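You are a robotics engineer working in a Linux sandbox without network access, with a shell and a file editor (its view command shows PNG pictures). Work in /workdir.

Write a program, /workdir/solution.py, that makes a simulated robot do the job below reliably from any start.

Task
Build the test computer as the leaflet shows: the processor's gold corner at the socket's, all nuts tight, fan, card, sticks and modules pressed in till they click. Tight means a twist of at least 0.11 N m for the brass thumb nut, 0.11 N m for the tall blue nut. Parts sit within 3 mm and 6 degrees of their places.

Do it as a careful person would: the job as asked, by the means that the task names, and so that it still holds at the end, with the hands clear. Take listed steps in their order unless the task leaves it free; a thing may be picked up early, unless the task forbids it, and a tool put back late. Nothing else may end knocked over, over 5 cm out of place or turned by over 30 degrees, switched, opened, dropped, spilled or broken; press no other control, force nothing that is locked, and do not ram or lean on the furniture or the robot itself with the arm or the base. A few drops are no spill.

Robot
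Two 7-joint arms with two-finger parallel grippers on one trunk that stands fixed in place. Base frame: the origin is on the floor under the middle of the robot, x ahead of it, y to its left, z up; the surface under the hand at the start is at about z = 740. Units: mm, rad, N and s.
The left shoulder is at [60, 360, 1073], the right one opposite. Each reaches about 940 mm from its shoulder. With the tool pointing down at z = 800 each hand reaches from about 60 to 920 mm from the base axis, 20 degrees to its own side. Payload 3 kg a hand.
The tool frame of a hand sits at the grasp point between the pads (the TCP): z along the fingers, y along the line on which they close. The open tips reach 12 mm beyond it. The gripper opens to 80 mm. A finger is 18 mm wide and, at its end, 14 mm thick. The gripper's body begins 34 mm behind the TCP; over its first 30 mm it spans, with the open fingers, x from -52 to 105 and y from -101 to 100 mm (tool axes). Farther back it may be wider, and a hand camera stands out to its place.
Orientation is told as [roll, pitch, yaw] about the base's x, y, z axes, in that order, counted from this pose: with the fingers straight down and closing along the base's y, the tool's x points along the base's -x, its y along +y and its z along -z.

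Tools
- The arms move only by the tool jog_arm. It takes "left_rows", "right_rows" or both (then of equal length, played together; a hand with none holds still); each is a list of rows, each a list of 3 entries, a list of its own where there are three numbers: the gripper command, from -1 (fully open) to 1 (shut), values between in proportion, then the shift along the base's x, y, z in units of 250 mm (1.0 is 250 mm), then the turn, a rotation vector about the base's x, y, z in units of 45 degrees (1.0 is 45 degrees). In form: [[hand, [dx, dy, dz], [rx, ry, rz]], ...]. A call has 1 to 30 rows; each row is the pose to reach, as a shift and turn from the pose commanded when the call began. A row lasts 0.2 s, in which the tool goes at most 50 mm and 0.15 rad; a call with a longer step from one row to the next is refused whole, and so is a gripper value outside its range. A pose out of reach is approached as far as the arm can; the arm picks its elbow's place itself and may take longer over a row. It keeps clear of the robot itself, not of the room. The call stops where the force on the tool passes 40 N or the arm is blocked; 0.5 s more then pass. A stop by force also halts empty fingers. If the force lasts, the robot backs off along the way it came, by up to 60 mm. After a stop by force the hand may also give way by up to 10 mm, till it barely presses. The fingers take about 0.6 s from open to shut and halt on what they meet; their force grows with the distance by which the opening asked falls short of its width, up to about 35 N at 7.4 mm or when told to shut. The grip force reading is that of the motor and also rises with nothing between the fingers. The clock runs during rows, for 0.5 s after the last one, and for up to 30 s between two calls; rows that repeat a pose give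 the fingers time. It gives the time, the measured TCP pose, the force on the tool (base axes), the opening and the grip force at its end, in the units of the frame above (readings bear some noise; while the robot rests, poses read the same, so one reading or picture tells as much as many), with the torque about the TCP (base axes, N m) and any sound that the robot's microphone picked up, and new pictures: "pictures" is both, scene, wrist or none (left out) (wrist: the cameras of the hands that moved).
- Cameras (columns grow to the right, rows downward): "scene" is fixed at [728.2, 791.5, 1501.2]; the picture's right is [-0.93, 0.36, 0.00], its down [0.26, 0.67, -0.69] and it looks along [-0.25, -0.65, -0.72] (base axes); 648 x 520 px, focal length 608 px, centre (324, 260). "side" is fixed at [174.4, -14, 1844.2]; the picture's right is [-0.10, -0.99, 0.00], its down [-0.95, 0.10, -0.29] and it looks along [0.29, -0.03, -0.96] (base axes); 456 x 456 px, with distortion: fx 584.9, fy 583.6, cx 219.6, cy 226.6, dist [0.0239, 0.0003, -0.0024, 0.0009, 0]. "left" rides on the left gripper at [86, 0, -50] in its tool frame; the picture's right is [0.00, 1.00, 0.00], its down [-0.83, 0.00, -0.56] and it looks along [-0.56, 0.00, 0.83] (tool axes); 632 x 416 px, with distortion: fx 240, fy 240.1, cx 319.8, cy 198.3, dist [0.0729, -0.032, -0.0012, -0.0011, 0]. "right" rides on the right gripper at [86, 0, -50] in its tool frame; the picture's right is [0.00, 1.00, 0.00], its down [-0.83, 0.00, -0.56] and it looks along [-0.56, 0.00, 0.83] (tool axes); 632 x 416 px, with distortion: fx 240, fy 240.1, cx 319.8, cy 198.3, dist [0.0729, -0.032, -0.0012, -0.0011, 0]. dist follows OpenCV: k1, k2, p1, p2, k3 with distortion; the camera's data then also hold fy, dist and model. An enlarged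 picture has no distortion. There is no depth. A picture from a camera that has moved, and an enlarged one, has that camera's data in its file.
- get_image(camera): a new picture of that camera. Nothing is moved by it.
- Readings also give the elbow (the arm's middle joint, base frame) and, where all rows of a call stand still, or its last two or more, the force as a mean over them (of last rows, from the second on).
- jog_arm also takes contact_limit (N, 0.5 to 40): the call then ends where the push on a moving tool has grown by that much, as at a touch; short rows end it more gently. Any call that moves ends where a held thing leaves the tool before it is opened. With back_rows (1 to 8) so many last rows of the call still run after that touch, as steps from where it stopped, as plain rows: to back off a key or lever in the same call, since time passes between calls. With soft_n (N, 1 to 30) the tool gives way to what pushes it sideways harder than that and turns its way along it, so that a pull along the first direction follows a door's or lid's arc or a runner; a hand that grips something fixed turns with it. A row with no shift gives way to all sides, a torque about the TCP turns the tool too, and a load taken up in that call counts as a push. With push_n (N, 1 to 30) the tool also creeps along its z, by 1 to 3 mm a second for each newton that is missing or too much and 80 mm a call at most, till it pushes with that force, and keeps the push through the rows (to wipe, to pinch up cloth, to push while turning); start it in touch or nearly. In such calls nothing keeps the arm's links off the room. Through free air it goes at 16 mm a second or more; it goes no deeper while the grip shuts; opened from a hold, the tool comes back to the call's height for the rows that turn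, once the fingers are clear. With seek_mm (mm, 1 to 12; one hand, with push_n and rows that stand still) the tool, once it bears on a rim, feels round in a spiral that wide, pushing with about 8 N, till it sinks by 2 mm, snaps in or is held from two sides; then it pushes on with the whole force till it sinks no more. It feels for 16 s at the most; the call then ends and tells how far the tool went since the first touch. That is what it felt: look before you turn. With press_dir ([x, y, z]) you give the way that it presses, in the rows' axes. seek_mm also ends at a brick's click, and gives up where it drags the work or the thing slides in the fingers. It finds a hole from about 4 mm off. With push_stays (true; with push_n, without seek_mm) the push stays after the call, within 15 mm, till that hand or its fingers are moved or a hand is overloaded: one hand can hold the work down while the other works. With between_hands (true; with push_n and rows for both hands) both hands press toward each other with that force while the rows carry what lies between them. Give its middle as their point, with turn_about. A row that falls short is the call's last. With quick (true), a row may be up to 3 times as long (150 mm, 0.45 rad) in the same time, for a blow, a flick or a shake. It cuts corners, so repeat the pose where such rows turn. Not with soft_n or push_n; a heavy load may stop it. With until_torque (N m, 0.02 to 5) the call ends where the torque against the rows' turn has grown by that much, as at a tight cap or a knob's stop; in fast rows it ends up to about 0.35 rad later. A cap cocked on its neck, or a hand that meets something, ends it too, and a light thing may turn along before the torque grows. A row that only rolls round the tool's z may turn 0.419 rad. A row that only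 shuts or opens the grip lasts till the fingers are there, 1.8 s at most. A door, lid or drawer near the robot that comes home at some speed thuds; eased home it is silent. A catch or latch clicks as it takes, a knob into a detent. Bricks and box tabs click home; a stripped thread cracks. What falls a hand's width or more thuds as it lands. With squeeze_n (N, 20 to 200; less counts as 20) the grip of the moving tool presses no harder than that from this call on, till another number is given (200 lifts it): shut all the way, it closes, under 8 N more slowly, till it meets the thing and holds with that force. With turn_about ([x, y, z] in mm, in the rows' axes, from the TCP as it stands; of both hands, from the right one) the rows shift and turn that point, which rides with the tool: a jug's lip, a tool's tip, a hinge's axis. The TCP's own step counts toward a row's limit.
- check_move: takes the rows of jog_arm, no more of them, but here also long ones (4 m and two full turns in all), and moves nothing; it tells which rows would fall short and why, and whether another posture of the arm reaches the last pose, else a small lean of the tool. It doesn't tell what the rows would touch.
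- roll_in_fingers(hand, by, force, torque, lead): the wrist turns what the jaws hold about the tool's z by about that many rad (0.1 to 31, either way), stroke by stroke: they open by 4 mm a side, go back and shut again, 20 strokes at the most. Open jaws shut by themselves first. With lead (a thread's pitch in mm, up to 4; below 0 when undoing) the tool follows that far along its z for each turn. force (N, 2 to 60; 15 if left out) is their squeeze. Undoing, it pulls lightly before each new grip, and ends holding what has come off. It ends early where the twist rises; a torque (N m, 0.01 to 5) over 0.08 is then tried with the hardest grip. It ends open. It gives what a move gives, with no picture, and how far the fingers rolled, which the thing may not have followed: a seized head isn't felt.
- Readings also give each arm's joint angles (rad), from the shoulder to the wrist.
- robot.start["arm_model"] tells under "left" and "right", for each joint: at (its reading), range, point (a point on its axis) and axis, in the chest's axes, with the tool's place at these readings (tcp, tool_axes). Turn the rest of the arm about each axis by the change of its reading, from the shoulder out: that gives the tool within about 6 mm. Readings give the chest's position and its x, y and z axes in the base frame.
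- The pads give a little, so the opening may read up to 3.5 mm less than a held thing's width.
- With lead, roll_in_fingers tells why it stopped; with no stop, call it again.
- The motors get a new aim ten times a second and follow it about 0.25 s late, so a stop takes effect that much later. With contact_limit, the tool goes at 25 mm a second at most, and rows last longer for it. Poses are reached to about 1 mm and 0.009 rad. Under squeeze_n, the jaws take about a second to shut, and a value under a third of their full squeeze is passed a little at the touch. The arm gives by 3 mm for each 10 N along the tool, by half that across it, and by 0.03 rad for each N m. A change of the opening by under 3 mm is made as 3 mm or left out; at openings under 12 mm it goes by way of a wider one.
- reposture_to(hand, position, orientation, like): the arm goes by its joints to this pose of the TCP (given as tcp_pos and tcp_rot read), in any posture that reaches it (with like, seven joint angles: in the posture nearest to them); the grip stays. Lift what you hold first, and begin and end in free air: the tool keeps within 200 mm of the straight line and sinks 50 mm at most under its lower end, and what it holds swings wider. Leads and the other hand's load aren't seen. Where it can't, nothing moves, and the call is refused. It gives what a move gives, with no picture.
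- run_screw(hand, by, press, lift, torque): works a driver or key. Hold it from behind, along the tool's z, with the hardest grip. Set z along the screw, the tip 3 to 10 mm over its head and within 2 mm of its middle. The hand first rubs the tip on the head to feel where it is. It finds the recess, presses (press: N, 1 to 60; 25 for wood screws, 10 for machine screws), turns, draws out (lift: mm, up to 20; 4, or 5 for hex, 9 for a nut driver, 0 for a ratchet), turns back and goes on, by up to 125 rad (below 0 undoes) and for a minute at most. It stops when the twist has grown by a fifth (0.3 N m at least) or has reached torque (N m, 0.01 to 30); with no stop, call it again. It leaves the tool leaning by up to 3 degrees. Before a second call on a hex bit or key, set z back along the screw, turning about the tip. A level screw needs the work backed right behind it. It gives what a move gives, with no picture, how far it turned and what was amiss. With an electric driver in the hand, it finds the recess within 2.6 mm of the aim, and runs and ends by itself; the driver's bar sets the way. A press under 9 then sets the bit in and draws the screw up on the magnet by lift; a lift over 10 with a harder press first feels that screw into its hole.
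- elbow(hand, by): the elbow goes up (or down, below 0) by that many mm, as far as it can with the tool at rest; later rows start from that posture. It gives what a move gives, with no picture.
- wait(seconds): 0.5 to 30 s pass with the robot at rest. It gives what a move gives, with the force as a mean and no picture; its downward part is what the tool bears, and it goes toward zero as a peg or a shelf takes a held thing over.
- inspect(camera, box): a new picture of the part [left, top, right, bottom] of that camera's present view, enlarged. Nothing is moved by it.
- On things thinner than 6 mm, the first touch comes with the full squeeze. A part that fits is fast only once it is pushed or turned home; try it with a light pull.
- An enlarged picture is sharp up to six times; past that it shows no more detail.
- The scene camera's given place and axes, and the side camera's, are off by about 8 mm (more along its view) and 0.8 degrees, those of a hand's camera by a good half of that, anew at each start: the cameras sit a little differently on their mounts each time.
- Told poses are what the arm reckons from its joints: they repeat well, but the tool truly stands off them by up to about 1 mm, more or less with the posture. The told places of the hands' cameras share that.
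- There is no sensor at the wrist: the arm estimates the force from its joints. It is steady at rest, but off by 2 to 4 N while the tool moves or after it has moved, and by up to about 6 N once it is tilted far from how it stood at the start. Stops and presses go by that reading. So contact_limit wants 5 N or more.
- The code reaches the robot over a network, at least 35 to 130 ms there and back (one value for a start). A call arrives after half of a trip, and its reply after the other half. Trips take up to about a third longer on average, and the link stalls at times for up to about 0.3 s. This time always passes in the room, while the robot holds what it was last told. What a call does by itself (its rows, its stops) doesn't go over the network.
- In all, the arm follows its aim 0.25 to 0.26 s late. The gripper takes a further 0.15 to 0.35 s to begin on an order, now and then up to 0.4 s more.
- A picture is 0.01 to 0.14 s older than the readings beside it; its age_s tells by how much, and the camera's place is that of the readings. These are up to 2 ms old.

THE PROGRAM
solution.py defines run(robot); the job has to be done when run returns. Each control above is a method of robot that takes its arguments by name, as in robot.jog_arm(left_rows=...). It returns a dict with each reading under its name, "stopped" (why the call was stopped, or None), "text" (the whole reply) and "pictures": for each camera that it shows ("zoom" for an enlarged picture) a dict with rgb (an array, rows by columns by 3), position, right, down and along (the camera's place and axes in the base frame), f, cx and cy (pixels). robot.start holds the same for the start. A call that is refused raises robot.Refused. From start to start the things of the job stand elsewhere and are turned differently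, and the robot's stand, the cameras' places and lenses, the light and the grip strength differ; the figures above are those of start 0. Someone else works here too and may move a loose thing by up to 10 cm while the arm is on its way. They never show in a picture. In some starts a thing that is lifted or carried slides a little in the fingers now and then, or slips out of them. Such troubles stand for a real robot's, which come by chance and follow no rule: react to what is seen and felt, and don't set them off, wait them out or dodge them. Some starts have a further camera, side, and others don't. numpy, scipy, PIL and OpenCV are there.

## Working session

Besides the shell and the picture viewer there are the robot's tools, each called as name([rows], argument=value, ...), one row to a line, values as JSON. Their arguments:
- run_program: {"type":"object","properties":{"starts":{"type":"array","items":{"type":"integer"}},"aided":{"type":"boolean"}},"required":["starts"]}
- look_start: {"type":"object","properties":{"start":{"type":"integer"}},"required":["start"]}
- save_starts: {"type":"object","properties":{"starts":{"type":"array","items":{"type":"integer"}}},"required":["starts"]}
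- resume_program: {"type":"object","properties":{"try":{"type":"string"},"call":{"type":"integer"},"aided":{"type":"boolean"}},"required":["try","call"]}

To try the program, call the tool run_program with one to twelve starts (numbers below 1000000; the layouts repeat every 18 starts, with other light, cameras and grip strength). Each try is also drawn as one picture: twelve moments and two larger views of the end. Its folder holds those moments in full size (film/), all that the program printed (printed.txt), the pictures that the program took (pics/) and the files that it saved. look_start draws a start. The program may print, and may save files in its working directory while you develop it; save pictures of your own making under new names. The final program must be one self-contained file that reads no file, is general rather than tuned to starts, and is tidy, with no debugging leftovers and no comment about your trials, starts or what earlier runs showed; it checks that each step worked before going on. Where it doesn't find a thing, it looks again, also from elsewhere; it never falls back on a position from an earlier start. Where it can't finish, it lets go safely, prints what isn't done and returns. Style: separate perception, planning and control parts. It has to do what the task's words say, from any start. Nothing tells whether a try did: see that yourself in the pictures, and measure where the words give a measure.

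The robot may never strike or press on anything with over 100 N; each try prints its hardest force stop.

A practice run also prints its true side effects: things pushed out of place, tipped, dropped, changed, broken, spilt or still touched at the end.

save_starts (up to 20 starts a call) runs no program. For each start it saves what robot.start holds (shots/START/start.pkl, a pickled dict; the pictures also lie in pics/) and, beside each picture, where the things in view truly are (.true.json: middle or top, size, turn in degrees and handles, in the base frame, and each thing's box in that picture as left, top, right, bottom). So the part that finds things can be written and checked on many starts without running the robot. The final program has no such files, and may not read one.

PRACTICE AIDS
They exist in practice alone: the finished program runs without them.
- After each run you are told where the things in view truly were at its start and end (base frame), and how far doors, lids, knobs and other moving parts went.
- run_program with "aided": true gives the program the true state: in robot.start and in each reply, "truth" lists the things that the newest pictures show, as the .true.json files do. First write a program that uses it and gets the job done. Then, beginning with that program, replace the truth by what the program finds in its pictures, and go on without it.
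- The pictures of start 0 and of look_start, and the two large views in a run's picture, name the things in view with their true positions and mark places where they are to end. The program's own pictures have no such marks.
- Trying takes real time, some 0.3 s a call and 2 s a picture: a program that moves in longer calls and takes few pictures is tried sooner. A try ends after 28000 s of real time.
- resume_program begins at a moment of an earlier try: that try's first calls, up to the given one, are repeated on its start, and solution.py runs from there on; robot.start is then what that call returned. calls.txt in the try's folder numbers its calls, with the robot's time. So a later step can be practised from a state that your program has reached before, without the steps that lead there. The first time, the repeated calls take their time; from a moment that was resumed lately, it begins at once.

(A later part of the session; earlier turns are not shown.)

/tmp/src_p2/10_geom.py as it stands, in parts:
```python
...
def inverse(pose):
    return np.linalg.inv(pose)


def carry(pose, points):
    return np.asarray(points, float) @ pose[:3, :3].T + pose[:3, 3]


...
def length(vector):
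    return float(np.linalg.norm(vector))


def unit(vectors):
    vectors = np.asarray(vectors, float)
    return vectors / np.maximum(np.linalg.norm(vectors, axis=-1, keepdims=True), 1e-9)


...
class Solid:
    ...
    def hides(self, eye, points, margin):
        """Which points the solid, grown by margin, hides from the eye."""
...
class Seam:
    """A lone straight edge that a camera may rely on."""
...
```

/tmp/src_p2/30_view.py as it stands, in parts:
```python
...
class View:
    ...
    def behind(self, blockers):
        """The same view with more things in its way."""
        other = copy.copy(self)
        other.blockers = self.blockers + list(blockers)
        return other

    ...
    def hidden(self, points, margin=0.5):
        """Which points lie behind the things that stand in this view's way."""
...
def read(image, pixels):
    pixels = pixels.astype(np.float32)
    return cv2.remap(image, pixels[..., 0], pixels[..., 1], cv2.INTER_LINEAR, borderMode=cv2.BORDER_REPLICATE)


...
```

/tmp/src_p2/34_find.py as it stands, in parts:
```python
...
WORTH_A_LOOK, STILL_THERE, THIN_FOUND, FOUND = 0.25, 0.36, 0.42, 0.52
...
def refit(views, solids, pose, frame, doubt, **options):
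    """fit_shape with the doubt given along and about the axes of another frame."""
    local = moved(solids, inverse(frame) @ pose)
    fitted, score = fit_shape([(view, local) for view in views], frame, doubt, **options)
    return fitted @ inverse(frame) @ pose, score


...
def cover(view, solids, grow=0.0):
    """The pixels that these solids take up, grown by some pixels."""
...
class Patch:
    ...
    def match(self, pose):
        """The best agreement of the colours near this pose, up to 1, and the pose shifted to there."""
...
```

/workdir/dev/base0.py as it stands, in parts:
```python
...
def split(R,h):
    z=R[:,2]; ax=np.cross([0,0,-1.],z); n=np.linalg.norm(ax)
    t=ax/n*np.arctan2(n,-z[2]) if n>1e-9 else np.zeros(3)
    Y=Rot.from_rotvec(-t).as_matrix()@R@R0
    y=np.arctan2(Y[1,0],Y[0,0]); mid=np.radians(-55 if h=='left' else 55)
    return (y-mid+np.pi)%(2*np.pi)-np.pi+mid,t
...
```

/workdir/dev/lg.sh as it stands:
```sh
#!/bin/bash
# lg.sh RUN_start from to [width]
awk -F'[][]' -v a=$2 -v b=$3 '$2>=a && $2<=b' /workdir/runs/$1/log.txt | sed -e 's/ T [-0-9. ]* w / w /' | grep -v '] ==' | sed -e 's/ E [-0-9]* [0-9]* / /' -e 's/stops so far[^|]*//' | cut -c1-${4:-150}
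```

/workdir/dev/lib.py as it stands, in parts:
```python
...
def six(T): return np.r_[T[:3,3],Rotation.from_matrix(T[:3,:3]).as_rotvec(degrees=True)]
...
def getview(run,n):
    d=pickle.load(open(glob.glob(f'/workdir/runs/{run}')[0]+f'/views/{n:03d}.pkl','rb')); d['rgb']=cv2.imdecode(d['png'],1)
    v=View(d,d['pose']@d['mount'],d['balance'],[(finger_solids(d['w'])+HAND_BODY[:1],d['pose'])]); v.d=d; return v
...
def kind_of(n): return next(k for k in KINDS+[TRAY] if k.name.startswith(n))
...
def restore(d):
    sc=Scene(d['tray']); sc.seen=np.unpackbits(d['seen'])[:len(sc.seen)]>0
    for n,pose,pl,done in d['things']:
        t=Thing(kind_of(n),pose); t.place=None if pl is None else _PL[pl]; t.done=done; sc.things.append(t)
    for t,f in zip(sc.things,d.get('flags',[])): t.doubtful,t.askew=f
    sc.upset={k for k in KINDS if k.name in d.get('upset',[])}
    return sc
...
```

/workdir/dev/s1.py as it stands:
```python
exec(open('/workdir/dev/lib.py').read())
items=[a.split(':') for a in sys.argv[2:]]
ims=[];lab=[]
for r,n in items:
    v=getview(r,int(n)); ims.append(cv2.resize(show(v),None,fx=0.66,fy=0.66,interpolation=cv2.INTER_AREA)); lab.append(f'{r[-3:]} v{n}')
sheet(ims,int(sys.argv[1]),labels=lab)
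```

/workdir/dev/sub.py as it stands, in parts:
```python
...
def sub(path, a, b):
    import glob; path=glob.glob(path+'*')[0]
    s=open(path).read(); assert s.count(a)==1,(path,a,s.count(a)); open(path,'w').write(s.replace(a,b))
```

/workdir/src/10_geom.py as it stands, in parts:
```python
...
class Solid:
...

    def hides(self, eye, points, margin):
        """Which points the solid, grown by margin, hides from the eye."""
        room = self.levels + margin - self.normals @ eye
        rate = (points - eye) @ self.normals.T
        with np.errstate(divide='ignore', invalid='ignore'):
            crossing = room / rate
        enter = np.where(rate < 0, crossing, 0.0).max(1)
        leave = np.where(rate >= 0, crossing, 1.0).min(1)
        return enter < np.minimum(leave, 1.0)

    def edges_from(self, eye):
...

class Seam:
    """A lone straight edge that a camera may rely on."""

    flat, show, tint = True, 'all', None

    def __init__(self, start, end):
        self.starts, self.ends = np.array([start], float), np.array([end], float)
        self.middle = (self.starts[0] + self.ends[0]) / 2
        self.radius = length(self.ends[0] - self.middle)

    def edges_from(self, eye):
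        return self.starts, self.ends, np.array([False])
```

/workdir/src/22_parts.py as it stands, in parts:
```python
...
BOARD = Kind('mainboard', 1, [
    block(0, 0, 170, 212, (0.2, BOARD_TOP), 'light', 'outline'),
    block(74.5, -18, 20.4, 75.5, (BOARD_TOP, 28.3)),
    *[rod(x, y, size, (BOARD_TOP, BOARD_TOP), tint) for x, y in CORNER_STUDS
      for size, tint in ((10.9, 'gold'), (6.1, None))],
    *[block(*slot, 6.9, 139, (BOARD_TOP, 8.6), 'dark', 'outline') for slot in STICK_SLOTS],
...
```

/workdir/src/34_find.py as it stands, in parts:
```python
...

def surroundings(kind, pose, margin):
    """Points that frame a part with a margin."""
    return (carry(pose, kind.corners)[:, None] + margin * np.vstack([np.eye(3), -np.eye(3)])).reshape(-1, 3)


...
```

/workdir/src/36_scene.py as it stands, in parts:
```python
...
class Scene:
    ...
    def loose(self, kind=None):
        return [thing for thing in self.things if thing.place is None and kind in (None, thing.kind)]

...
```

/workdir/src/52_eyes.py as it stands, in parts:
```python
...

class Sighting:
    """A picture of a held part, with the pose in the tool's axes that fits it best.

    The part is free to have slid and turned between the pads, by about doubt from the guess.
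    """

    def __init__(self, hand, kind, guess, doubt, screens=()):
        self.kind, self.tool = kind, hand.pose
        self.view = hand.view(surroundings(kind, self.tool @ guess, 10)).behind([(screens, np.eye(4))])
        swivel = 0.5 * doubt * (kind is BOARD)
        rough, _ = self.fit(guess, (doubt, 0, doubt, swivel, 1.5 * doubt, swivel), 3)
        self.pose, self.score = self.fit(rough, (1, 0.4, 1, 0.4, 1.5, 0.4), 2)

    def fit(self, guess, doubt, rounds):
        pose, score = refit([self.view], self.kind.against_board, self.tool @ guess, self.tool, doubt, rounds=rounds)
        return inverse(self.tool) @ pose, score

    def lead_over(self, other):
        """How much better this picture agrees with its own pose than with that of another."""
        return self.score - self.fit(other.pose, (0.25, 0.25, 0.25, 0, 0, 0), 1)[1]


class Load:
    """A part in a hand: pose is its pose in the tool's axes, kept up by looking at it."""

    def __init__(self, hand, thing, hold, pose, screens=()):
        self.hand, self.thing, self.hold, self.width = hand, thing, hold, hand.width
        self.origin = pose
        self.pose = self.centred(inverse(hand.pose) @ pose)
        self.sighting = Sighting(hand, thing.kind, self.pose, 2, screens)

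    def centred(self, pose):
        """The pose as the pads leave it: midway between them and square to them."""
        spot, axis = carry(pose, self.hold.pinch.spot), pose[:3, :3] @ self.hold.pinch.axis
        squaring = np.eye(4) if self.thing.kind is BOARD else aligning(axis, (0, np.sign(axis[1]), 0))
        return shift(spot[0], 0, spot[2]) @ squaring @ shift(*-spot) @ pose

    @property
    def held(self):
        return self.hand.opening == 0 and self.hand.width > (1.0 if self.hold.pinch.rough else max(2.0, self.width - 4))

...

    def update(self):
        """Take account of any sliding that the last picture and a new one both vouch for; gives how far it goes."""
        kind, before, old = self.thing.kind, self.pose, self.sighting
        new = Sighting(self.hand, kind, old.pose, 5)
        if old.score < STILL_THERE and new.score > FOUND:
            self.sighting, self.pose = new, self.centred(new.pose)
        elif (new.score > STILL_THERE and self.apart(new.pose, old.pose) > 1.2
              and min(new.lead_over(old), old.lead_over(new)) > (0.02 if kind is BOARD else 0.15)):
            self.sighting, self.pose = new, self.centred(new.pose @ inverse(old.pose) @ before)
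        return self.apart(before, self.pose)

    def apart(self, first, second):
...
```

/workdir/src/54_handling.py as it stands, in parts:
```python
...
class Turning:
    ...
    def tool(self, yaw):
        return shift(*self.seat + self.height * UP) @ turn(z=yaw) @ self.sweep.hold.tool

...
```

```bash
cd /workdir && cat dev/sub.py && python3 - <<'E'
exec(open('/workdir/dev/sub.py').read())
sub('10','''class Seam:
    """A lone straight edge that a camera may rely on."""

    flat, show, tint = True, 'all', None

    def __init__(self, start, end):
        self.starts, self.ends = np.array([start], float), np.array([end], float)
        self.middle = (self.starts[0] + self.ends[0]) / 2
        self.radius = length(self.ends[0] - self.middle)

    def edges_from(self, eye):
        return self.starts, self.ends, np.array([False])
''','''class Seam:
    """One or more straight edges that belong to no solid, and that a camera may rely on."""

    flat, show, tint = True, 'all', None

    def __init__(self, starts, ends):
        self.starts, self.ends = np.array(starts, float, ndmin=2), np.array(ends, float, ndmin=2)
        self.middle = (self.starts + self.ends).mean(0) / 2
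        self.radius = np.linalg.norm(self.ends - self.middle, axis=1).max()

    def moved(self, pose):
        return Seam(carry(pose, self.starts), carry(pose, self.ends))

    def edges_from(self, eye):
        return self.starts, self.ends, np.zeros(len(self.starts), bool)
''')
sub('10','''    def hides(self, eye, points, margin):
        """Which points the solid, grown by margin, hides from the eye."""
        room''','''    def hides(self, eye, points, margin):
        """Which points the solid, grown by margin, hides from the eye."""
        return self.entries(eye, points, margin) < 1

    def entries(self, eye, points, margin):
        """The share of the way from the eye to each point at which it enters the grown solid, or else 1."""
        room''')
sub('10','''        return enter < np.minimum(leave, 1.0)
''','''        return np.where(enter < np.minimum(leave, 1.0), enter, 1.0)
''')
sub('34','''def surroundings(''','''def imprint(view, kind, pose, most=330):
    """The crisp edges that a view shows on a part, as seams in the part's axes; None if there are too few."""
    image = cv2.GaussianBlur(np.sqrt(view.rgb + 15), (0, 0), 1.5)
    slopes = np.stack([cv2.Sobel(image, cv2.CV_32F, *way) / 8 for way in ((1, 0), (0, 1))], -1)
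    slopes = np.take_along_axis(slopes, np.linalg.norm(slopes, axis=3).argmax(2)[..., None, None], 2)[:, :, 0]
    edges = cv2.Canny(*np.int16(1000 * slopes).transpose(2, 0, 1), 70, 130, L2gradient=True) > 0
    rows, columns = np.nonzero(edges & cover(view, moved(kind.bodies, pose), 8))
    eye, pixels, along = carry(inverse(pose), view.eye), np.c_[columns, rows], unit(slopes[rows, columns, ::-1] * (1, -1))
    rays = [carry(inverse(pose) @ view.camera, np.c_[(spots - view.centre) / view.focal, np.ones(len(rows))] * 500) - eye
            for spots in (pixels - 1.5 * along, pixels + 1.5 * along)]
    shares = np.ones(len(rows))
    for margin in (0.0, 0.7):
        shares = np.where(shares < 1, shares, np.min([body.entries(eye, eye + rays[0], margin) for body in kind.bodies], 0))
    starts, ends = (eye + ray * shares[:, None] for ray in rays)
    own = (shares < 1) & ~view.hidden(carry(pose, starts), 1.2)
    sectors = np.round(np.arctan2(*along.T) / np.pi * 4) % 4
    chosen = [np.flatnonzero(own & (sectors == sector)) for sector in range(4)]
    chosen = np.concatenate([indices[::1 + 3 * len(indices) // most] for indices in chosen])
    return Seam(starts[chosen], ends[chosen]) if len(chosen) > 40 else None


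def surroundings(''')
E
cat > dev/t9.py <<'E'
# replay in-hand sightings: t9.py RUNGLOB [kind]
exec(open('/workdir/dev/lib.py').read())
class FH:
    def __init__(s,v): s.v=v; s.pose=v.d['pose']; s.width=v.d['w']; s.opening=0
    def view(s,*a): return s.v
NAMES={'mainboard':'mainboard','spacer':'spacer','brass nut':'thumb','blue nut':'blue nut','processor':'processor','heat sink':'heat sink','fan':'fan','memory stick':'stick','network card':'card','red module':'red','purple module':'purple','yellow module':'yellow'}
def groups(folder):
    G=[];new=True
    for l in open(folder+'/log.txt'):
        if 'TRANSFER' in l: new=True
        m=re.match(r'\[\d+\] sight v(\d+) (.*?) ([\d.-]+) \[(.*)\]',l)
        if m:
            if new: G.append((kind_of(m[2]),[])); new=False
            G[-1][1].append([int(m[1]),float(m[3]),np.array(m[4].split(),float),0])
        m=re.match(r'\[\d+\] slid ([\d.]+)',l)
        if m: G[-1][1][-1][3]=float(m[1])
    return G
def truth_in(v,kind):
    c=[carry(inverse(v.d['pose']),q['centre']) for q in v.d['truth'] or [] if NAMES[kind.name] in q['name']]
    c=[x for x in c if length(x)<kind.radius+12]; return min(c,key=length) if c else None
def pairs(pattern,only=None):
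    for folder in sorted(glob.glob('/workdir/runs/'+pattern)):
        run=folder.split('/')[-1]
        for kind,S in groups(folder):
            if only and not kind.name.startswith(tuple(only)): continue
            v0=getview(run,S[0][0]); sc=restore(v0.d['state'])
            t=min(sc.loose(kind),key=lambda t:length(t.middle-v0.d['pose'][:3,3]))
            vs=[getview(run,s[0]) for s in S[1:]]
            yield run,kind,sc,v0,inverse(v0.d['pose'])@t.pose,[(v,s) for v,s in zip(vs,S[1:]) if v.d['cam']==v0.d['cam']],S[0][0]
if __name__=='__main__':
  for run,kind,sc,v0,guess,rest,n0 in pairs(sys.argv[1],sys.argv[2:]):
    s0=Sighting(FH(v0),kind,guess,2,sc.screens); p0=s0.pose if s0.score>STILL_THERE else guess
    im=imprint(s0.view,kind,s0.tool@p0)
    for v,s in rest[:1]:
        if im is None: print(run[-3:],kind.name,'NO IMPRINT'); continue
        T=v.d['pose']; sw=2.5*(kind is BOARD)
        f=lambda g,d,r:(lambda p,s:(inverse(T)@p,s))(*refit([v],[im],T@g,T,d,rounds=r))
        _,h0=f(p0,(0.25,0.25,0.25,0,0,0),1)
        p,_=f(p0,(5,0,5,sw,7.5,sw),3); p,h1=f(p,(1,.4,1,.4,1.5,.4),2); _,h1=f(p,(0.25,0.25,0.25,0,0,0),1)
        ap=np.linalg.norm(carry(p,kind.corners)-carry(p0,kind.corners),axis=1).max()
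        a,b=truth_in(v0,kind),truth_in(v,kind)
        tr='' if a is None or b is None else (b-a).round(0)
        if ap>0.8 or s[3] or h0<0.5 or (len(tr) and length(tr)>1.8): print(run[-3:],n0,s[0],kind.name[:6],f'h0 {h0:.2f} h1 {h1:.2f} ap {ap:.1f}',(carry(p,kind.middle)-carry(p0,kind.middle)).round(1),f'r{six(p@inverse(p0))[4]:.1f} | old {s[3]} sc {s[1]} r{s[2][4]} | true',tr)
E
time python3 dev/t9.py '028_*'
```

```text
import os; os.chdir('/workdir/src')
def sub(path, a, b):
    import glob; path=glob.glob(path+'*')[0]
    s=open(path).read(); assert s.count(a)==1,(path,a,s.count(a)); open(path,'w').write(s.replace(a,b))
144 60 61 mainbo h0 0.42 h1 0.83 ap 9.9 [-0.4  0.   1. ] r-4.3 | old 8.5 sc 0.89 r-4.2 | true [-0.  0.  1.]
144 66 67 spacer h0 0.67 h1 0.67 ap 0.1 [ 0.  0. -0.] r0.1 | old 1.5 sc 0.95 r0.1 | true [1. 0. 0.]
144 73 74 mainbo h0 0.74 h1 0.85 ap 1.5 [0.1 0.  0.2] r-0.3 | old 2.3 sc 0.8 r-0.4 | true [0. 0. 1.]
144 113 114 brass  h0 0.75 h1 0.75 ap 1.1 [-0.1 -0.   0.6] r-2.9 | old 1.4 sc 0.8 r1.1 | true [ 0. -0.  0.]
144 137 138 blue n h0 0.46 h1 0.46 ap 0.1 [-0.  0.  0.] r-0.3 | old 0 sc 0.81 r-2.3 | true [0. 0. 1.]
144 204 205 purple h0 0.46 h1 0.48 ap 3.5 [-2.8  0.1  1.5] r-0.7 | old 6.5 sc 0.85 r6.8 | true 
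145 52 53 mainbo h0 0.66 h1 0.83 ap 2.7 [0.  0.1 0.4] r-0.8 | old 1.9 sc 0.86 r-0.6 | true [-0. -0.  0.]
145 72 73 mainbo h0 0.43 h1 0.77 ap 11.9 [-1.2  0.   0.5] r-4.1 | old 11.8 sc 0.8 r-4.0 | true [-2.  1.  1.]
145 155 156 blue n h0 0.45 h1 0.45 ap 0.6 [ 0.1 -0.  -0.2] r-1.2 | old 0 sc 0.92 r-1.8 | true [-0.  0.  2.]
145 173 174 memory h0 0.71 h1 0.71 ap 0.3 [-0.   0.   0.2] r0.0 | old 2.7 sc 0.85 r-1.1 | true [0. 0. 0.]
145 182 183 memory h0 0.67 h1 0.68 ap 0.3 [-0.  -0.1  0.1] r-0.1 | old 4.2 sc 0.91 r-1.8 | true [0. 0. 0.]
145 204 205 purple h0 0.52 h1 0.50 ap 3.0 [-2.3 -0.5  1.2] r-0.7 | old 0 sc 0.87 r-2.0 | true 
146 67 68 mainbo h0 0.55 h1 0.85 ap 4.4 [ 0.1 -0.1  0.6] r1.3 | old 4.0 sc 0.86 r1.3 | true [ 0. -0.  0.]
146 84 85 brass  h0 0.13 h1 0.65 ap 3.0 [-0.1  0.   2.9] r-0.5 | old 3.0 sc 0.81 r-0.2 | true [-1. -0.  3.]
146 144 145 blue n h0 0.50 h1 0.50 ap 0.4 [-0.3 -0.   0.1] r-0.4 | old 0 sc 0.61 r-2.0 | true [-0.  0. -0.]
146 166 167 memory h0 0.81 h1 0.82 ap 1.2 [-0.2  0.   0.4] r-0.6 | old 0 sc 0.46 r0.5 | true [-0. -1. -0.]
147 brass nut NO IMPRINT
147 149 150 blue n h0 0.54 h1 0.54 ap 0.2 [-0.1 -0.   0.1] r-0.1 | old 0 sc 0.75 r-2.9 | true [2. 0. 0.]
147 180 181 memory h0 0.75 h1 0.74 ap 0.4 [-0.   0.   0.3] r-0.1 | old 9.8 sc 0.84 r-3.9 | true [-0. -1. -0.]
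147 203 204 purple h0 0.45 h1 0.45 ap 1.5 [-1.2 -0.1  0.6] r-0.5 | old 0 sc 0.9 r-3.2 | true 
147 209 210 yellow h0 0.64 h1 0.64 ap 0.0 [-0. -0. -0.] r0.0 | old 8.3 sc 0.71 r-2.8 | true 
148 66 67 mainbo h0 0.39 h1 0.77 ap 6.5 [ 0.7 -0.1  0.6] r1.7 | old 6.4 sc 0.81 r1.9 | true [-0. -0.  0.]
148 131 132 blue n h0 0.45 h1 0.46 ap 0.4 [-0.2 -0.1  0.1] r-0.5 | old 0 sc 0.82 r-2.8 | true [-1.  0.  0.]
148 143 144 blue n h0 0.42 h1 0.42 ap 1.0 [-0.7  0.   0.5] r-0.5 | old 0 sc 0.88 r1.9 | true [-0. -1. -0.]
148 161 162 memory h0 0.69 h1 0.69 ap 1.2 [-1.1 -0.1  0.4] r-0.1 | old 0 sc 0.81 r-0.9 | true [ 0. -1.  0.]
148 188 189 red mo h0 0.73 h1 0.74 ap 0.8 [-0.5  0.   0.2] r-0.9 | old 0 sc 0.77 r-9.8 | true 
148 194 195 purple h0 0.58 h1 0.61 ap 3.3 [ 2.6 -0.3 -1.2] r0.8 | old 4.2 sc 0.86 r3.5 | true 
149 47 48 spacer h0 0.60 h1 0.60 ap 0.1 [ 0.  -0.1 -0. ] r-0.0 | old 0 sc 0.96 r2.2 | true [-0.  2. -1.]
149 72 73 mainbo h0 0.38 h1 0.78 ap 8.8 [ 0.9 -0.1  0.6] r2.5 | old 9.0 sc 0.79 r2.6 | true [1. 1. 1.]
149 89 90 brass  h0 0.72 h1 0.72 ap 0.1 [-0.1 -0.   0.1] r0.0 | old 0 sc 0.83 r0.2 | true [1. 2. 1.]
149 167 168 memory h0 0.66 h1 0.66 ap 1.3 [ 1.   0.  -0.1] r0.4 | old 0 sc 0.79 r-0.7 | true [-1. -0. -0.]
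149 185 186 networ h0 0.81 h1 0.81 ap 1.6 [ 1.4  0.1 -0.6] r0.2 | old 0 sc 0.7 r2.1 | true 
149 211 212 yellow h0 0.57 h1 0.56 ap 0.0 [-0.  0.  0.] r0.0 | old 7.3 sc 0.68 r-0.2 | true 
150 67 68 mainbo h0 0.74 h1 0.79 ap 0.9 [0.1 0.1 0.1] r-0.2 | old 1.2 sc 0.81 r-0.1 | true [-0. -1.  1.]
150 83 84 brass  h0 0.08 h1 0.13 ap 2.7 [-1.5 -0.1 -0.1] r6.7 | old 1.3 sc 0.82 r1.2 | true [-1. -1.  0.]
150 143 144 blue n h0 0.16 h1 0.19 ap 2.6 [ 0.7 -0.2 -0.9] r-8.7 | old 0.6 sc 0.64 r-3.4 | true [ 1. -0.  0.]
150 159 160 fan h0 0.17 h1 0.61 ap 4.5 [0.1 0.  4. ] r-0.9 | old 3.8 sc 0.68 r-0.7 | true [ 0. -1.  4.]
150 199 200 purple h0 0.51 h1 0.56 ap 1.0 [-0.7  0.2  0.3] r-0.4 | old 0 sc 0.87 r2.6 | true 
150 205 206 yellow h0 0.51 h1 0.52 ap 0.0 [-0.  0. -0.] r0.0 | old 7.7 sc 0.72 r-2.9 | true 
151 40 41 spacer h0 0.48 h1 0.48 ap 0.1 [-0.1  0.   0.1] r-0.1 | old 0 sc 0.96 r-0.1 | true [ 0.  0. -0.]
151 58 59 mainbo h0 0.47 h1 0.81 ap 5.0 [ 0.2 -0.   0.6] r1.5 | old 5.9 sc 0.84 r1.7 | true [ 0. -1.  1.]
151 64 65 spacer h0 0.17 h1 0.50 ap 1.7 [ 0.2 -0.   1.7] r-0.3 | old 0 sc 0.94 r-0.2 | true [ 1. -0.  2.]
151 71 72 mainbo h0 0.56 h1 0.81 ap 3.4 [-0.  -0.1  0.5] r1.0 | old 3.1 sc 0.85 r1.0 | true [0. 0. 1.]
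151 88 89 brass  h0 0.72 h1 0.72 ap 0.1 [-0.1  0.   0. ] r0.3 | old 0 sc 0.81 r-0.2 | true [2. 1. 1.]
152 62 63 mainbo h0 0.55 h1 0.78 ap 4.0 [-0.1  0.   0.5] r-1.2 | old 3.9 sc 0.77 r-1.4 | true [-1. -0.  1.]
152 75 76 mainbo h0 0.58 h1 0.80 ap 3.4 [0.1 0.  0.5] r-1.0 | old 3.4 sc 0.8 r-1.0 | true [1. 1. 0.]
152 147 148 blue n h0 0.46 h1 0.47 ap 0.5 [-0.3  0.   0.3] r-0.1 | old 0 sc 0.91 r1.0 | true [ 2. -1.  1.]
152 159 160 blue n h0 0.75 h1 0.75 ap 1.0 [-0.1 -0.1 -0.5] r-1.5 | old 0 sc 0.55 r0.0 | true [-1.  1. -1.]
152 204 205 red mo h0 0.77 h1 0.76 ap 0.3 [ 0.2 -0.  -0. ] r0.3 | old 3.9 sc 0.56 r-2.2 | true 
152 218 219 purple h0 0.42 h1 0.44 ap 7.0 [-5.3  0.   2.6] r-2.6 | old 0 sc 0.92 r0.8 | true 
152 224 225 yellow h0 0.52 h1 0.53 ap 0.2 [ 0.1  0.  -0.1] r0.2 | old 8.7 sc 0.74 r-2.5 | true 
154 68 69 mainbo h0 0.51 h1 0.81 ap 4.7 [-0.2  0.1  0.5] r-1.4 | old 5.0 sc 0.81 r-1.7 | true [-1. -0.  1.]
154 73 74 brass  h0 0.04 h1 0.41 ap 8.1 [ 4.5 -0.   4.8] r-7.4 | old 1.0 sc 0.81 r0.2 | true [ 0. -0.  1.]
154 179 180 memory h0 0.73 h1 0.74 ap 0.3 [-0.2 -0.   0.1] r-0.1 | old 4.8 sc 0.7 r-2.3 | true [-0.  0.  0.]
154 212 213 networ h0 0.65 h1 0.79 ap 1.8 [-1.  -0.2 -0.4] r0.8 | old 0 sc 0.64 r0.9 | true 
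154 218 219 red mo h0 0.73 h1 0.74 ap 0.2 [-0.  -0.  -0.1] r-0.3 | old 1.6 sc 0.77 r1.5 | true 
159 46 47 spacer h0 0.47 h1 0.47 ap 2.5 [ 2.1 -0.  -1.2] r0.6 | old 4.0 sc 0.7 r11.2 | true [ 0. -0. -1.]
159 53 54 mainbo h0 0.68 h1 0.85 ap 1.9 [-0.  -0.1  0.3] r0.4 | old 1.9 sc 0.85 r0.4 | true [-0.  1.  1.]
159 73 74 mainbo h0 0.72 h1 0.85 ap 1.6 [-0.  -0.1  0.3] r0.3 | old 1.7 sc 0.86 r0.4 | true [ 1. -0.  1.]
159 176 177 memory h0 0.71 h1 0.72 ap 1.5 [-1.3  0.   0.5] r-0.2 | old 0 sc 0.77 r-4.9 | true [0. 0. 0.]
159 211 212 yellow h0 0.64 h1 0.64 ap 0.1 [-0. -0.  0.] r-0.1 | old 8.0 sc 0.69 r-2.9 | true 
161 43 44 spacer h0 0.67 h1 0.67 ap 0.1 [-0.1 -0.   0. ] r-0.0 | old 0.6 sc 0.88 r-0.1 | true [ 0. -0. -1.]
161 61 62 spacer h0 0.19 h1 0.67 ap 3.5 [-2.6 -0.  -1.6] r2.7 | old 1.1 sc 0.95 r0.5 | true [-0.  1. -1.]
161 73 74 mainbo h0 0.64 h1 0.80 ap 1.8 [0.2 0.  0.2] r-0.4 | old 1.9 sc 0.81 r-0.4 | true [0. 1. 1.]
161 150 151 blue n h0 0.50 h1 0.50 ap 0.3 [-0.3  0.   0.2] r0.1 | old 0 sc 0.64 r0.0 | true [-1. -0.  1.]
161 162 163 blue n h0 0.43 h1 0.44 ap 0.7 [-0.6  0.   0.3] r0.1 | old 0 sc 0.71 r1.1 | true [-0. -0.  0.]
161 166 167 blue n h0 0.48 h1 0.55 ap 1.7 [-0.8  0.   0.7] r-2.3 | old 0 sc 0.88 r-2.4 | true [-1.  0.  1.]
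161 208 209 red mo h0 0.68 h1 0.64 ap 3.9 [ 1.  -0.1 -1.7] r-6.1 | old 4.5 sc 0.75 r-5.0 | true 
161 233 234 red mo h0 0.39 h1 0.39 ap 0.5 [ 0.3  0.  -0.2] r-0.3 | old 6.4 sc 0.62 r4.1 | true 
161 240 241 purple h0 0.74 h1 0.66 ap 2.8 [ 2.4  0.2 -1. ] r-0.4 | old 5.4 sc 0.85 r1.9 | true 
161 254 255 yellow h0 0.64 h1 0.64 ap 0.1 [-0.1 -0.   0. ] r0.1 | old 6.9 sc 0.67 r-2.4 | true 
real	0m42.375s
user	1m23.417s
sys	0m0.467s
```

```bash
cd /workdir && python3 - <<'E'
exec(open('/workdir/dev/sub.py').read())
s=open('52_eyes.py').read()
a=s.index('class Sighting:'); b=s.index('class Load:')
s=s[:a]+'''class Sighting:
    """A picture of a held part, with the pose in the tool's axes that fits it best, and the edges that it shows.

    The part is free to have slid and turned between the pads, by about doubt from the guess.
    """

    def __init__(self, hand, kind, guess, doubt, screens=()):
        self.kind, self.tool = kind, hand.pose
        self.view = hand.view(surroundings(kind, self.tool @ guess, 10)).behind([(screens, np.eye(4))])
        self.pose, self.score = self.locate(kind.against_board, guess, doubt)
        self.pose = self.pose if self.score > STILL_THERE else guess
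        self.edges = imprint(self.view, kind, self.tool @ self.pose)

    def fit(self, shape, guess, doubt, rounds):
        pose, score = refit([self.view], shape, self.tool @ guess, self.tool, doubt, rounds=rounds)
        return inverse(self.tool) @ pose, score

    def locate(self, shape, guess, doubt):
        swivel = 0.5 * doubt * (self.kind is BOARD)
        rough, _ = self.fit(shape, guess, (doubt, 0, doubt, swivel, 1.5 * doubt, swivel), 3)
        return self.fit(shape, rough, (1, 0.4, 1, 0.4, 1.5, 0.4), 2)

    def agreement(self, shape, pose):
        return self.fit(shape, pose, (0.25, 0.25, 0.25, 0, 0, 0), 1)[1]

    def lead_over(self, other):
        """How much better this picture agrees with its own pose than with that of another."""
        return self.score - self.agreement(self.kind.against_board, other.pose)

    def slide_since(self, old):
        """How the part has moved in the tool since an older picture; None if it has not.

        The old picture's own edges tell that best, but on a round part most of them are mere glints.
        """
        if old.edges:
            followed = self.locate(old.edges, old.pose, 5)[0]
            staying, following = (self.agreement(old.edges, pose) for pose in (old.pose, followed))
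            if staying > max(0.3, following - 0.1):
                return None
            if following > 0.45 and not self.kind.round:
                return followed @ inverse(old.pose)
        if self.score > STILL_THERE and min(self.lead_over(old), old.lead_over(self)) > 0.15:
            return self.pose @ inverse(old.pose)
        return None


'''+s[b:]
a=s.index('    def update(self):')
s=s[:a]+'''    def update(self):
        """Look at the part and take account of any sliding; gives how far that has moved its corners."""
        before, old, corners = self.pose, self.sighting, self.thing.kind.corners
        new = Sighting(self.hand, self.thing.kind, old.pose, 5)
        slide = new.pose @ inverse(before) if old.score < STILL_THERE and new.score > FOUND else new.slide_since(old)
        if slide is not None:
            self.sighting, self.pose = new, self.centred(slide @ before)
        return np.linalg.norm(carry(before, corners) - carry(self.pose, corners), axis=1).max()


'''
open('52_eyes.py','w').write(s)
sub('34','''as seams in the part's axes; None if there are too few."""''','''as a shape in the part's axes; it is empty if they are few."""''')
sub('34','''    return Seam(starts[chosen], ends[chosen]) if len(chosen) > 40 else None''','''    return [Seam(starts[chosen], ends[chosen])] if len(chosen) > 40 else []''')
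E
cat > dev/t10.py <<'E'
__name__='x'; exec(open('/workdir/dev/t9.py').read())
for run,kind,sc,v0,guess,rest,n0 in pairs(sys.argv[1],sys.argv[2:]):
    old=Sighting(FH(v0),kind,guess,2,sc.screens)
    if old.score<STILL_THERE: print(run[-3:],n0,kind.name,'LOW',round(old.score,2))
    for v,s in rest[:2]:
        new=Sighting(FH(v),kind,old.pose,5); sl=new.slide_since(old)
        a,b=truth_in(v0,kind),truth_in(v,kind); tr='' if a is None or b is None else (b-a).round(0)
        if sl is not None:
            m=carry(old.pose,kind.middle)
            if kind is not BOARD or abs(six(sl)[4]-s[2][4])>0.5: print(run[-3:],n0,s[0],kind.name[:6],(carry(sl,m)-m).round(1),f'r{six(sl)[4]:.1f} | old {s[3]} r{s[2][4]} | true',tr)
            old=new; v0=v
        elif s[3]>3 or (len(tr) and length(tr)>2.5): print(run[-3:],n0,s[0],kind.name[:6],'still | old',s[3],'| true',tr)
E
python3 dev/t10.py '025_*'; python3 dev/t10.py '028_*' | grep -v still
```

```text
101 187 network card LOW 0.32
101 199 200 purple still | old 4.5 | true 
102 109 110 brass  [-0.1 -0.   2.3] r0.3 | old 2.4 r0.3 | true [ 1. -0.  2.]
102 188 189 memory [-0.1  0.1  2. ] r-0.9 | old 4.7 r-2.0 | true [-0. -1.  2.]
102 198 network card LOW 0.05
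102 213 214 purple still | old 4.7 | true 
103 193 network card LOW 0.1
103 205 206 purple still | old 6.4 | true 
104 188 network card LOW 0.12
104 194 195 red mo still | old 5.8 | true 
104 206 207 purple [ 0.6 -0.4 -0.3] r0.4 | old 6.0 r5.6 | true 
104 216 yellow module LOW 0.25
105 73 74 mainbo still | old 23.6 | true [ 4. -2.  1.]
105 73 75 mainbo still | old 3.3 | true [ 4. -2.  1.]
105 174 175 fan [-0.   0.   8.9] r-0.0 | old 8.9 r0.1 | true [-0. -0. 10.]
105 181 182 memory [-0.9 -0.   4. ] r-3.9 | old 9.7 r-3.4 | true [-1. -1.  4.]
105 191 192 memory [-0.9  0.1  4.9] r-4.6 | old 11.5 r-5.1 | true [-1. -0.  5.]
105 201 network card LOW 0.06
105 216 217 purple still | old 3.4 | true 
106 185 network card LOW 0.06
106 200 201 purple still | old 4.7 | true 
107 57 spacer LOW 0.06
107 64 65 mainbo still | old 27.4 | true [ 4. -1.  0.]
107 64 66 mainbo still | old 3.0 | true [ 5. -1. -0.]
107 181 network card LOW 0.07
107 190 191 red mo still | old 5.0 | true 
t99 105 brass nut LOW 0.27
t99 197 network card LOW 0.34
144 113 brass nut LOW 0.01
144 189 network card LOW 0.05
145 192 network card LOW 0.07
146 84 85 brass  [-0.1  0.   2.9] r-0.4 | old 3.0 r-0.2 | true [-1. -0.  3.]
146 184 network card LOW 0.07
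147 101 brass nut LOW 0.0
147 191 network card LOW 0.05
148 179 network card LOW 0.06
148 201 yellow module LOW 0.31
149 185 network card LOW 0.07
150 83 brass nut LOW 0.08
150 143 blue nut LOW 0.01
150 159 160 fan [0.1 0.  4. ] r-0.9 | old 3.8 r-0.7 | true [ 0. -1.  4.]
150 184 network card LOW 0.05
151 64 65 spacer [0.1 0.  1.7] r-0.2 | old 0 r-0.2 | true [ 1. -0.  2.]
152 195 network card LOW 0.07
154 73 brass nut LOW 0.0
154 212 network card LOW 0.05
154 212 213 networ [-1.  -0.2 -0.4] r0.8 | old 0 r0.9 | true 
159 46 spacer LOW 0.32
159 185 network card LOW 0.26
161 61 spacer LOW 0.06
161 202 network card LOW 0.09
161 233 red module LOW 0.23
```

```bash
cd /workdir && python3 dev/s1.py 3 028_start144:189 028_start144:190 028_start144:113 028_start150:143 028_start161:61 028_start148:201; grep -h "sight v189\|sight v190\|sight v113" runs/028_start144/log.txt
```

```text
[356] sight v113 brass nut 0.01 [-0.8 0.1 -1.4 0. -0.8 -0. ]
[643] sight v189 network card 0.67 [-1.1 -0. 1.2 -0.2 -0.7 0.1]
[647] sight v190 network card 0.7 [ 0.1 0. 0. -0. 0.3 -0.1]
```

View /workdir/v/a.png

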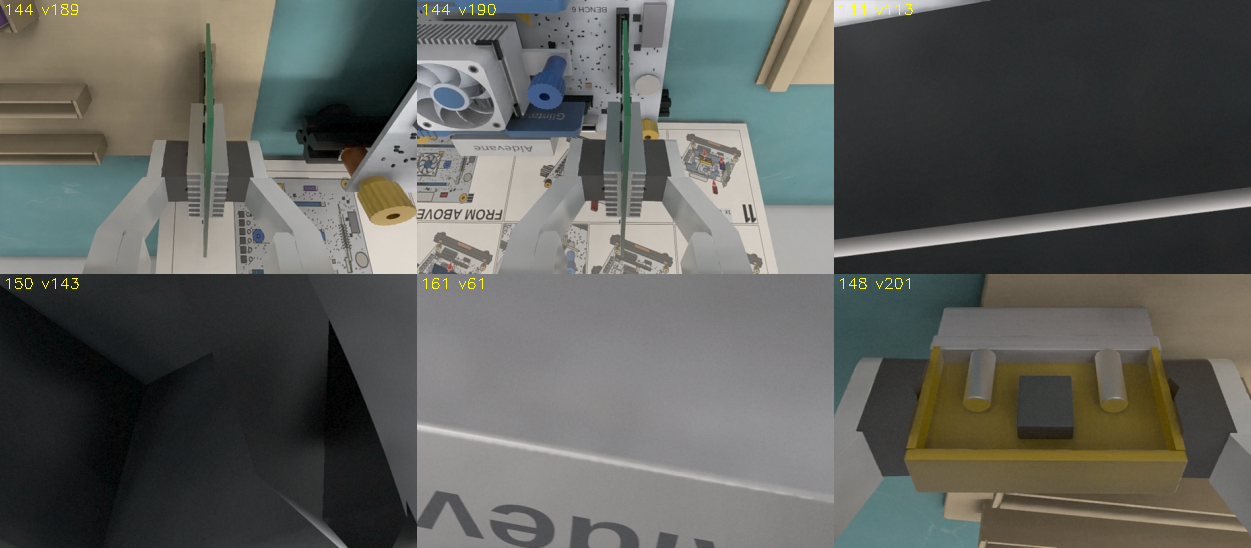

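```bash
cd /workdir && python3 - <<'E'
exec(open('/workdir/dev/sub.py').read())
sub('52','''            followed = self.locate(old.edges, old.pose, 5)[0]
            staying, following = (self.agreement(old.edges, pose) for pose in (old.pose, followed))
            if staying > max(0.3, following - 0.1):
''','''            poses = [self.locate(old.edges, guess, doubt)[0] for guess, doubt in ((old.pose, 5), (self.pose, 1.5))]
            following, followed = max(((self.agreement(old.edges, pose), pose) for pose in poses), key=leading)
            if self.agreement(old.edges, old.pose) > max(0.3, following - 0.1):
''')
E
sed -i 's/    old=Sighting(FH(v0),kind,guess,2,sc.screens)/    if kind is not BOARD: guess=shift(y=-carry(guess,kind.middle*(0,0,1))[1])@guess\n    old=Sighting(FH(v0),kind,guess,2,sc.screens)/' dev/t10.py
python3 dev/t10.py '02[58]_*' | grep -v "purple still\|nut LOW\|spacer LOW"
```

```text
101 187 network card LOW 0.35
102 109 110 brass  [-0.2 -0.   2.4] r0.4 | old 2.4 r0.3 | true [ 1. -0.  2.]
102 188 189 memory [-0.4  0.1  2.1] r-1.8 | old 4.7 r-2.0 | true [-0. -1.  2.]
104 194 195 red mo still | old 5.8 | true 
104 216 yellow module LOW 0.25
105 174 175 fan [0.  0.  8.9] r-0.0 | old 8.9 r0.1 | true [-0. -0. 10.]
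105 181 182 memory [-0.9 -0.   4.1] r-3.8 | old 9.7 r-3.4 | true [-1. -1.  4.]
105 191 192 memory [-0.9  0.1  4.9] r-4.7 | old 11.5 r-5.1 | true [-1. -0.  5.]
105 216 217 purple [-2.1 -0.   2.3] r-0.7 | old 3.4 r0.2 | true 
107 190 191 red mo still | old 5.0 | true 
145 182 183 memory still | old 4.2 | true [0. 0. 0.]
146 84 85 brass  [-0.1  0.   2.9] r-0.4 | old 3.0 r-0.2 | true [-1. -0.  3.]
147 180 181 memory still | old 9.8 | true [-0. -1. -0.]
147 180 182 memory still | old 9.5 | true [ 0. -0.  0.]
147 209 210 yellow still | old 8.3 | true 
147 209 211 yellow still | old 8.5 | true 
148 201 yellow module LOW 0.3
149 211 212 yellow still | old 7.3 | true 
150 159 160 fan [0.2 0.  4. ] r-0.9 | old 3.8 r-0.7 | true [ 0. -1.  4.]
150 205 206 yellow still | old 7.7 | true 
151 64 65 spacer [0.1 0.  1.7] r-0.2 | old 0 r-0.2 | true [ 1. -0.  2.]
152 204 205 red mo still | old 3.9 | true 
152 224 225 yellow still | old 8.7 | true 
152 224 226 yellow still | old 8.4 | true 
154 179 180 memory still | old 4.8 | true [-0.  0.  0.]
154 212 213 networ [-0.4 -0.3 -0.6] r1.2 | old 0 r0.9 | true 
159 46 47 spacer still | old 4.0 | true [ 0. -0. -1.]
159 211 212 yellow still | old 8.0 | true 
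159 211 213 yellow still | old 8.3 | true 
161 208 209 red mo still | old 4.5 | true 
161 208 210 red mo still | old 5.5 | true 
161 233 red module LOW 0.24
161 233 234 red mo still | old 6.4 | true 
161 254 255 yellow still | old 6.9 | true 
```

```bash
cd /workdir && dev/lg.sh 028_start147 622 631 170; echo; dev/lg.sh 028_start146 76 82 200; echo; dev/lg.sh 028_start145 328 347 150 | cut -c1-130
```

```text
[622] r  3r g58  > 575.8 -37.8 835.8 | -0.4 3.8 89.8 | F 0 0 -0 w 58.1 
[623] r  6r g58  > 575.7 -37.6 900.4 | -0.4 3.8 89.8 | F 1 0 -1 w 58.1 
[625] seated v165 fan 0.77 [ 0.4 0.3 0.8 -0.2 -0.1 -0.1]
[625] TRANSFER memory stick right 3.4 (665,-283,774 y90 p0) -> (621,14,817 y90 p-0) PLACE [ 0. 52. 29.5]
[626] r  9r g31  > 666.2 -282.0 839.3 | -0.1 0.0 90.1 | F 1 1 0 w 31.1 
[628] again v166 memory stick True 0.69 d [ 1.5 -0.7 0. ] [0. 0. 0.1]
[629] r  3r g15  > 668.9 -282.4 828.9 | -0.8 0.0 90.2 | F -0 1 -1 w 15.2 | row 3: the force on the tool passed its limit at 47 N (the readings are from after the stop)
[629] TROUBLE the right hand did not arrive: stopped in row 3 (right hand): the force on the tool passed its limit at 47 N (the readings are from after the stop); the com
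[630] r  5r g15 contact=15 > 668.4 -282.4 873.9 | -0.6 -0.1 90.2 | F 1 1 -2 w 15.2 
[631] r  24r g80  > 658.5 -303.7 914.0 | 0.2 6.0 -75.2 | F 1 2 -1 w 79.5 

[76] sight v43 spacer 0.94 [-0.2 0. 0.2 0.1 0.1 -0.1]
[78] build v45 True 0.58 [624.99 -19.55 740. 0. 0. -0.15] d [ 1. -0.22]
[79] l  3r g0  > 701.7 76.2 811.5 | -0.2 0.0 -15.3 | F -0 2 -0 w 13.3 
[80] l  12r g0 contact=6 > 701.9 75.9 780.3 | -0.1 0.1 -15.3 | F -0 1 0 w 13.3 | row 12: the force on the tool passed its limit at 40 N (the readings are from after the stop)
[80] height spacer 0.1 xy [ 0.3 -0.3]
[81] l  3r g22  > 701.7 76.0 780.3 | 0.0 0.0 -15.3 | F 0 2 -1 w 22.4 
[82] l  6r g22  > 701.3 76.1 845.0 | -0.1 0.0 -15.3 | F -0 2 -1 w 22.4 

[328] r  1r g0  > 700.8 -116.7 805.7 | 0.3 -0.1 39.8 | F -1 4 -2 w 17.8 
[329] r  1r g0  > 700.3 -116.9 805.7 | 0.3 0.0 31.9 | F -4 3 -0 w 17.8 
[330] r  1r g0  > 700.8 -116.5 805.7 | -0.1 -0.1 23.4 | F -0 3 -1 w 17.0 
[331] r  1r g0  > 700.7 -116.5 805.7 | 0.2 -0.1 15.8 | F -4 3 -2 w 17.0 
[332] r  4r g0  > 700.6 -117.0 805.5 | 0.1 0.0 55.7 | F -4 2 -2 w 17.4 
[332] proof False
[333] r  24r g0  > 700.7 -116.8 806.2 | -0.1 -0.1 55.8 | F -3 1 -1 w 17.4 
[334] r  1r g0  > 700.4 -117.1 806.1 | 0.0 -0.1 48.0 | F -3 -0 -2 w 17.8 
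[335] r  1r g0  > 700.7 -116.7 806.1 | 0.2 0.0 40.0 | F -4 1 -0 w 17.8 
[336] r  1r g0  > 700.5 -116.7 806.0 | 0.1 -0.2 31.6 | F -4 4 -1 w 17.8 
[337] r  1r g0  > 700.5 -116.7 806.0 | 0.2 -0.1 23.6 | F -4 2 -2 w 17.0 
[338] r  1r g0  > 700.7 -116.6 806.0 | 0.3 -0.1 16.1 | F -3 3 -0 w 17.0 
[339] r  4r g0  > 700.5 -117.1 805.8 | 0.0 0.0 55.8 | F -3 1 -0 w 17.0 
[339] proof False
[340] r  24r g0  > 700.9 -116.7 806.1 | 0.0 -0.1 55.7 | F -1 -0 0 w 17.0 
[341] r  3r g26  > 700.9 -117.0 805.7 | 0.0 -0.1 55.7 | F -2 2 -1 w 26.3 
[342] r  6r g26  > 700.6 -117.9 870.9 | 0.0 -0.1 55.7 | F -1 1 -1 w 26.3 
[345] build v98 True 0.84 [625.55 -20.61 782.67 -0.05 0.06 -0.5 ] d [-0.36 -0.01]
[346] seated v99 brass nut 0.6 [ 0.2 0.5 0.9 0.9 -0.3 0. ]
[346] TROUBLE the brass nut is not tight
[347] r  5r g26 contact=15 > 700.8 -117.5 915.6 | 0.0 -0.1 55.7 | F -1 2 -1 w 26.3 
[347] sweep 13.2 right 21.0 56 -54
```

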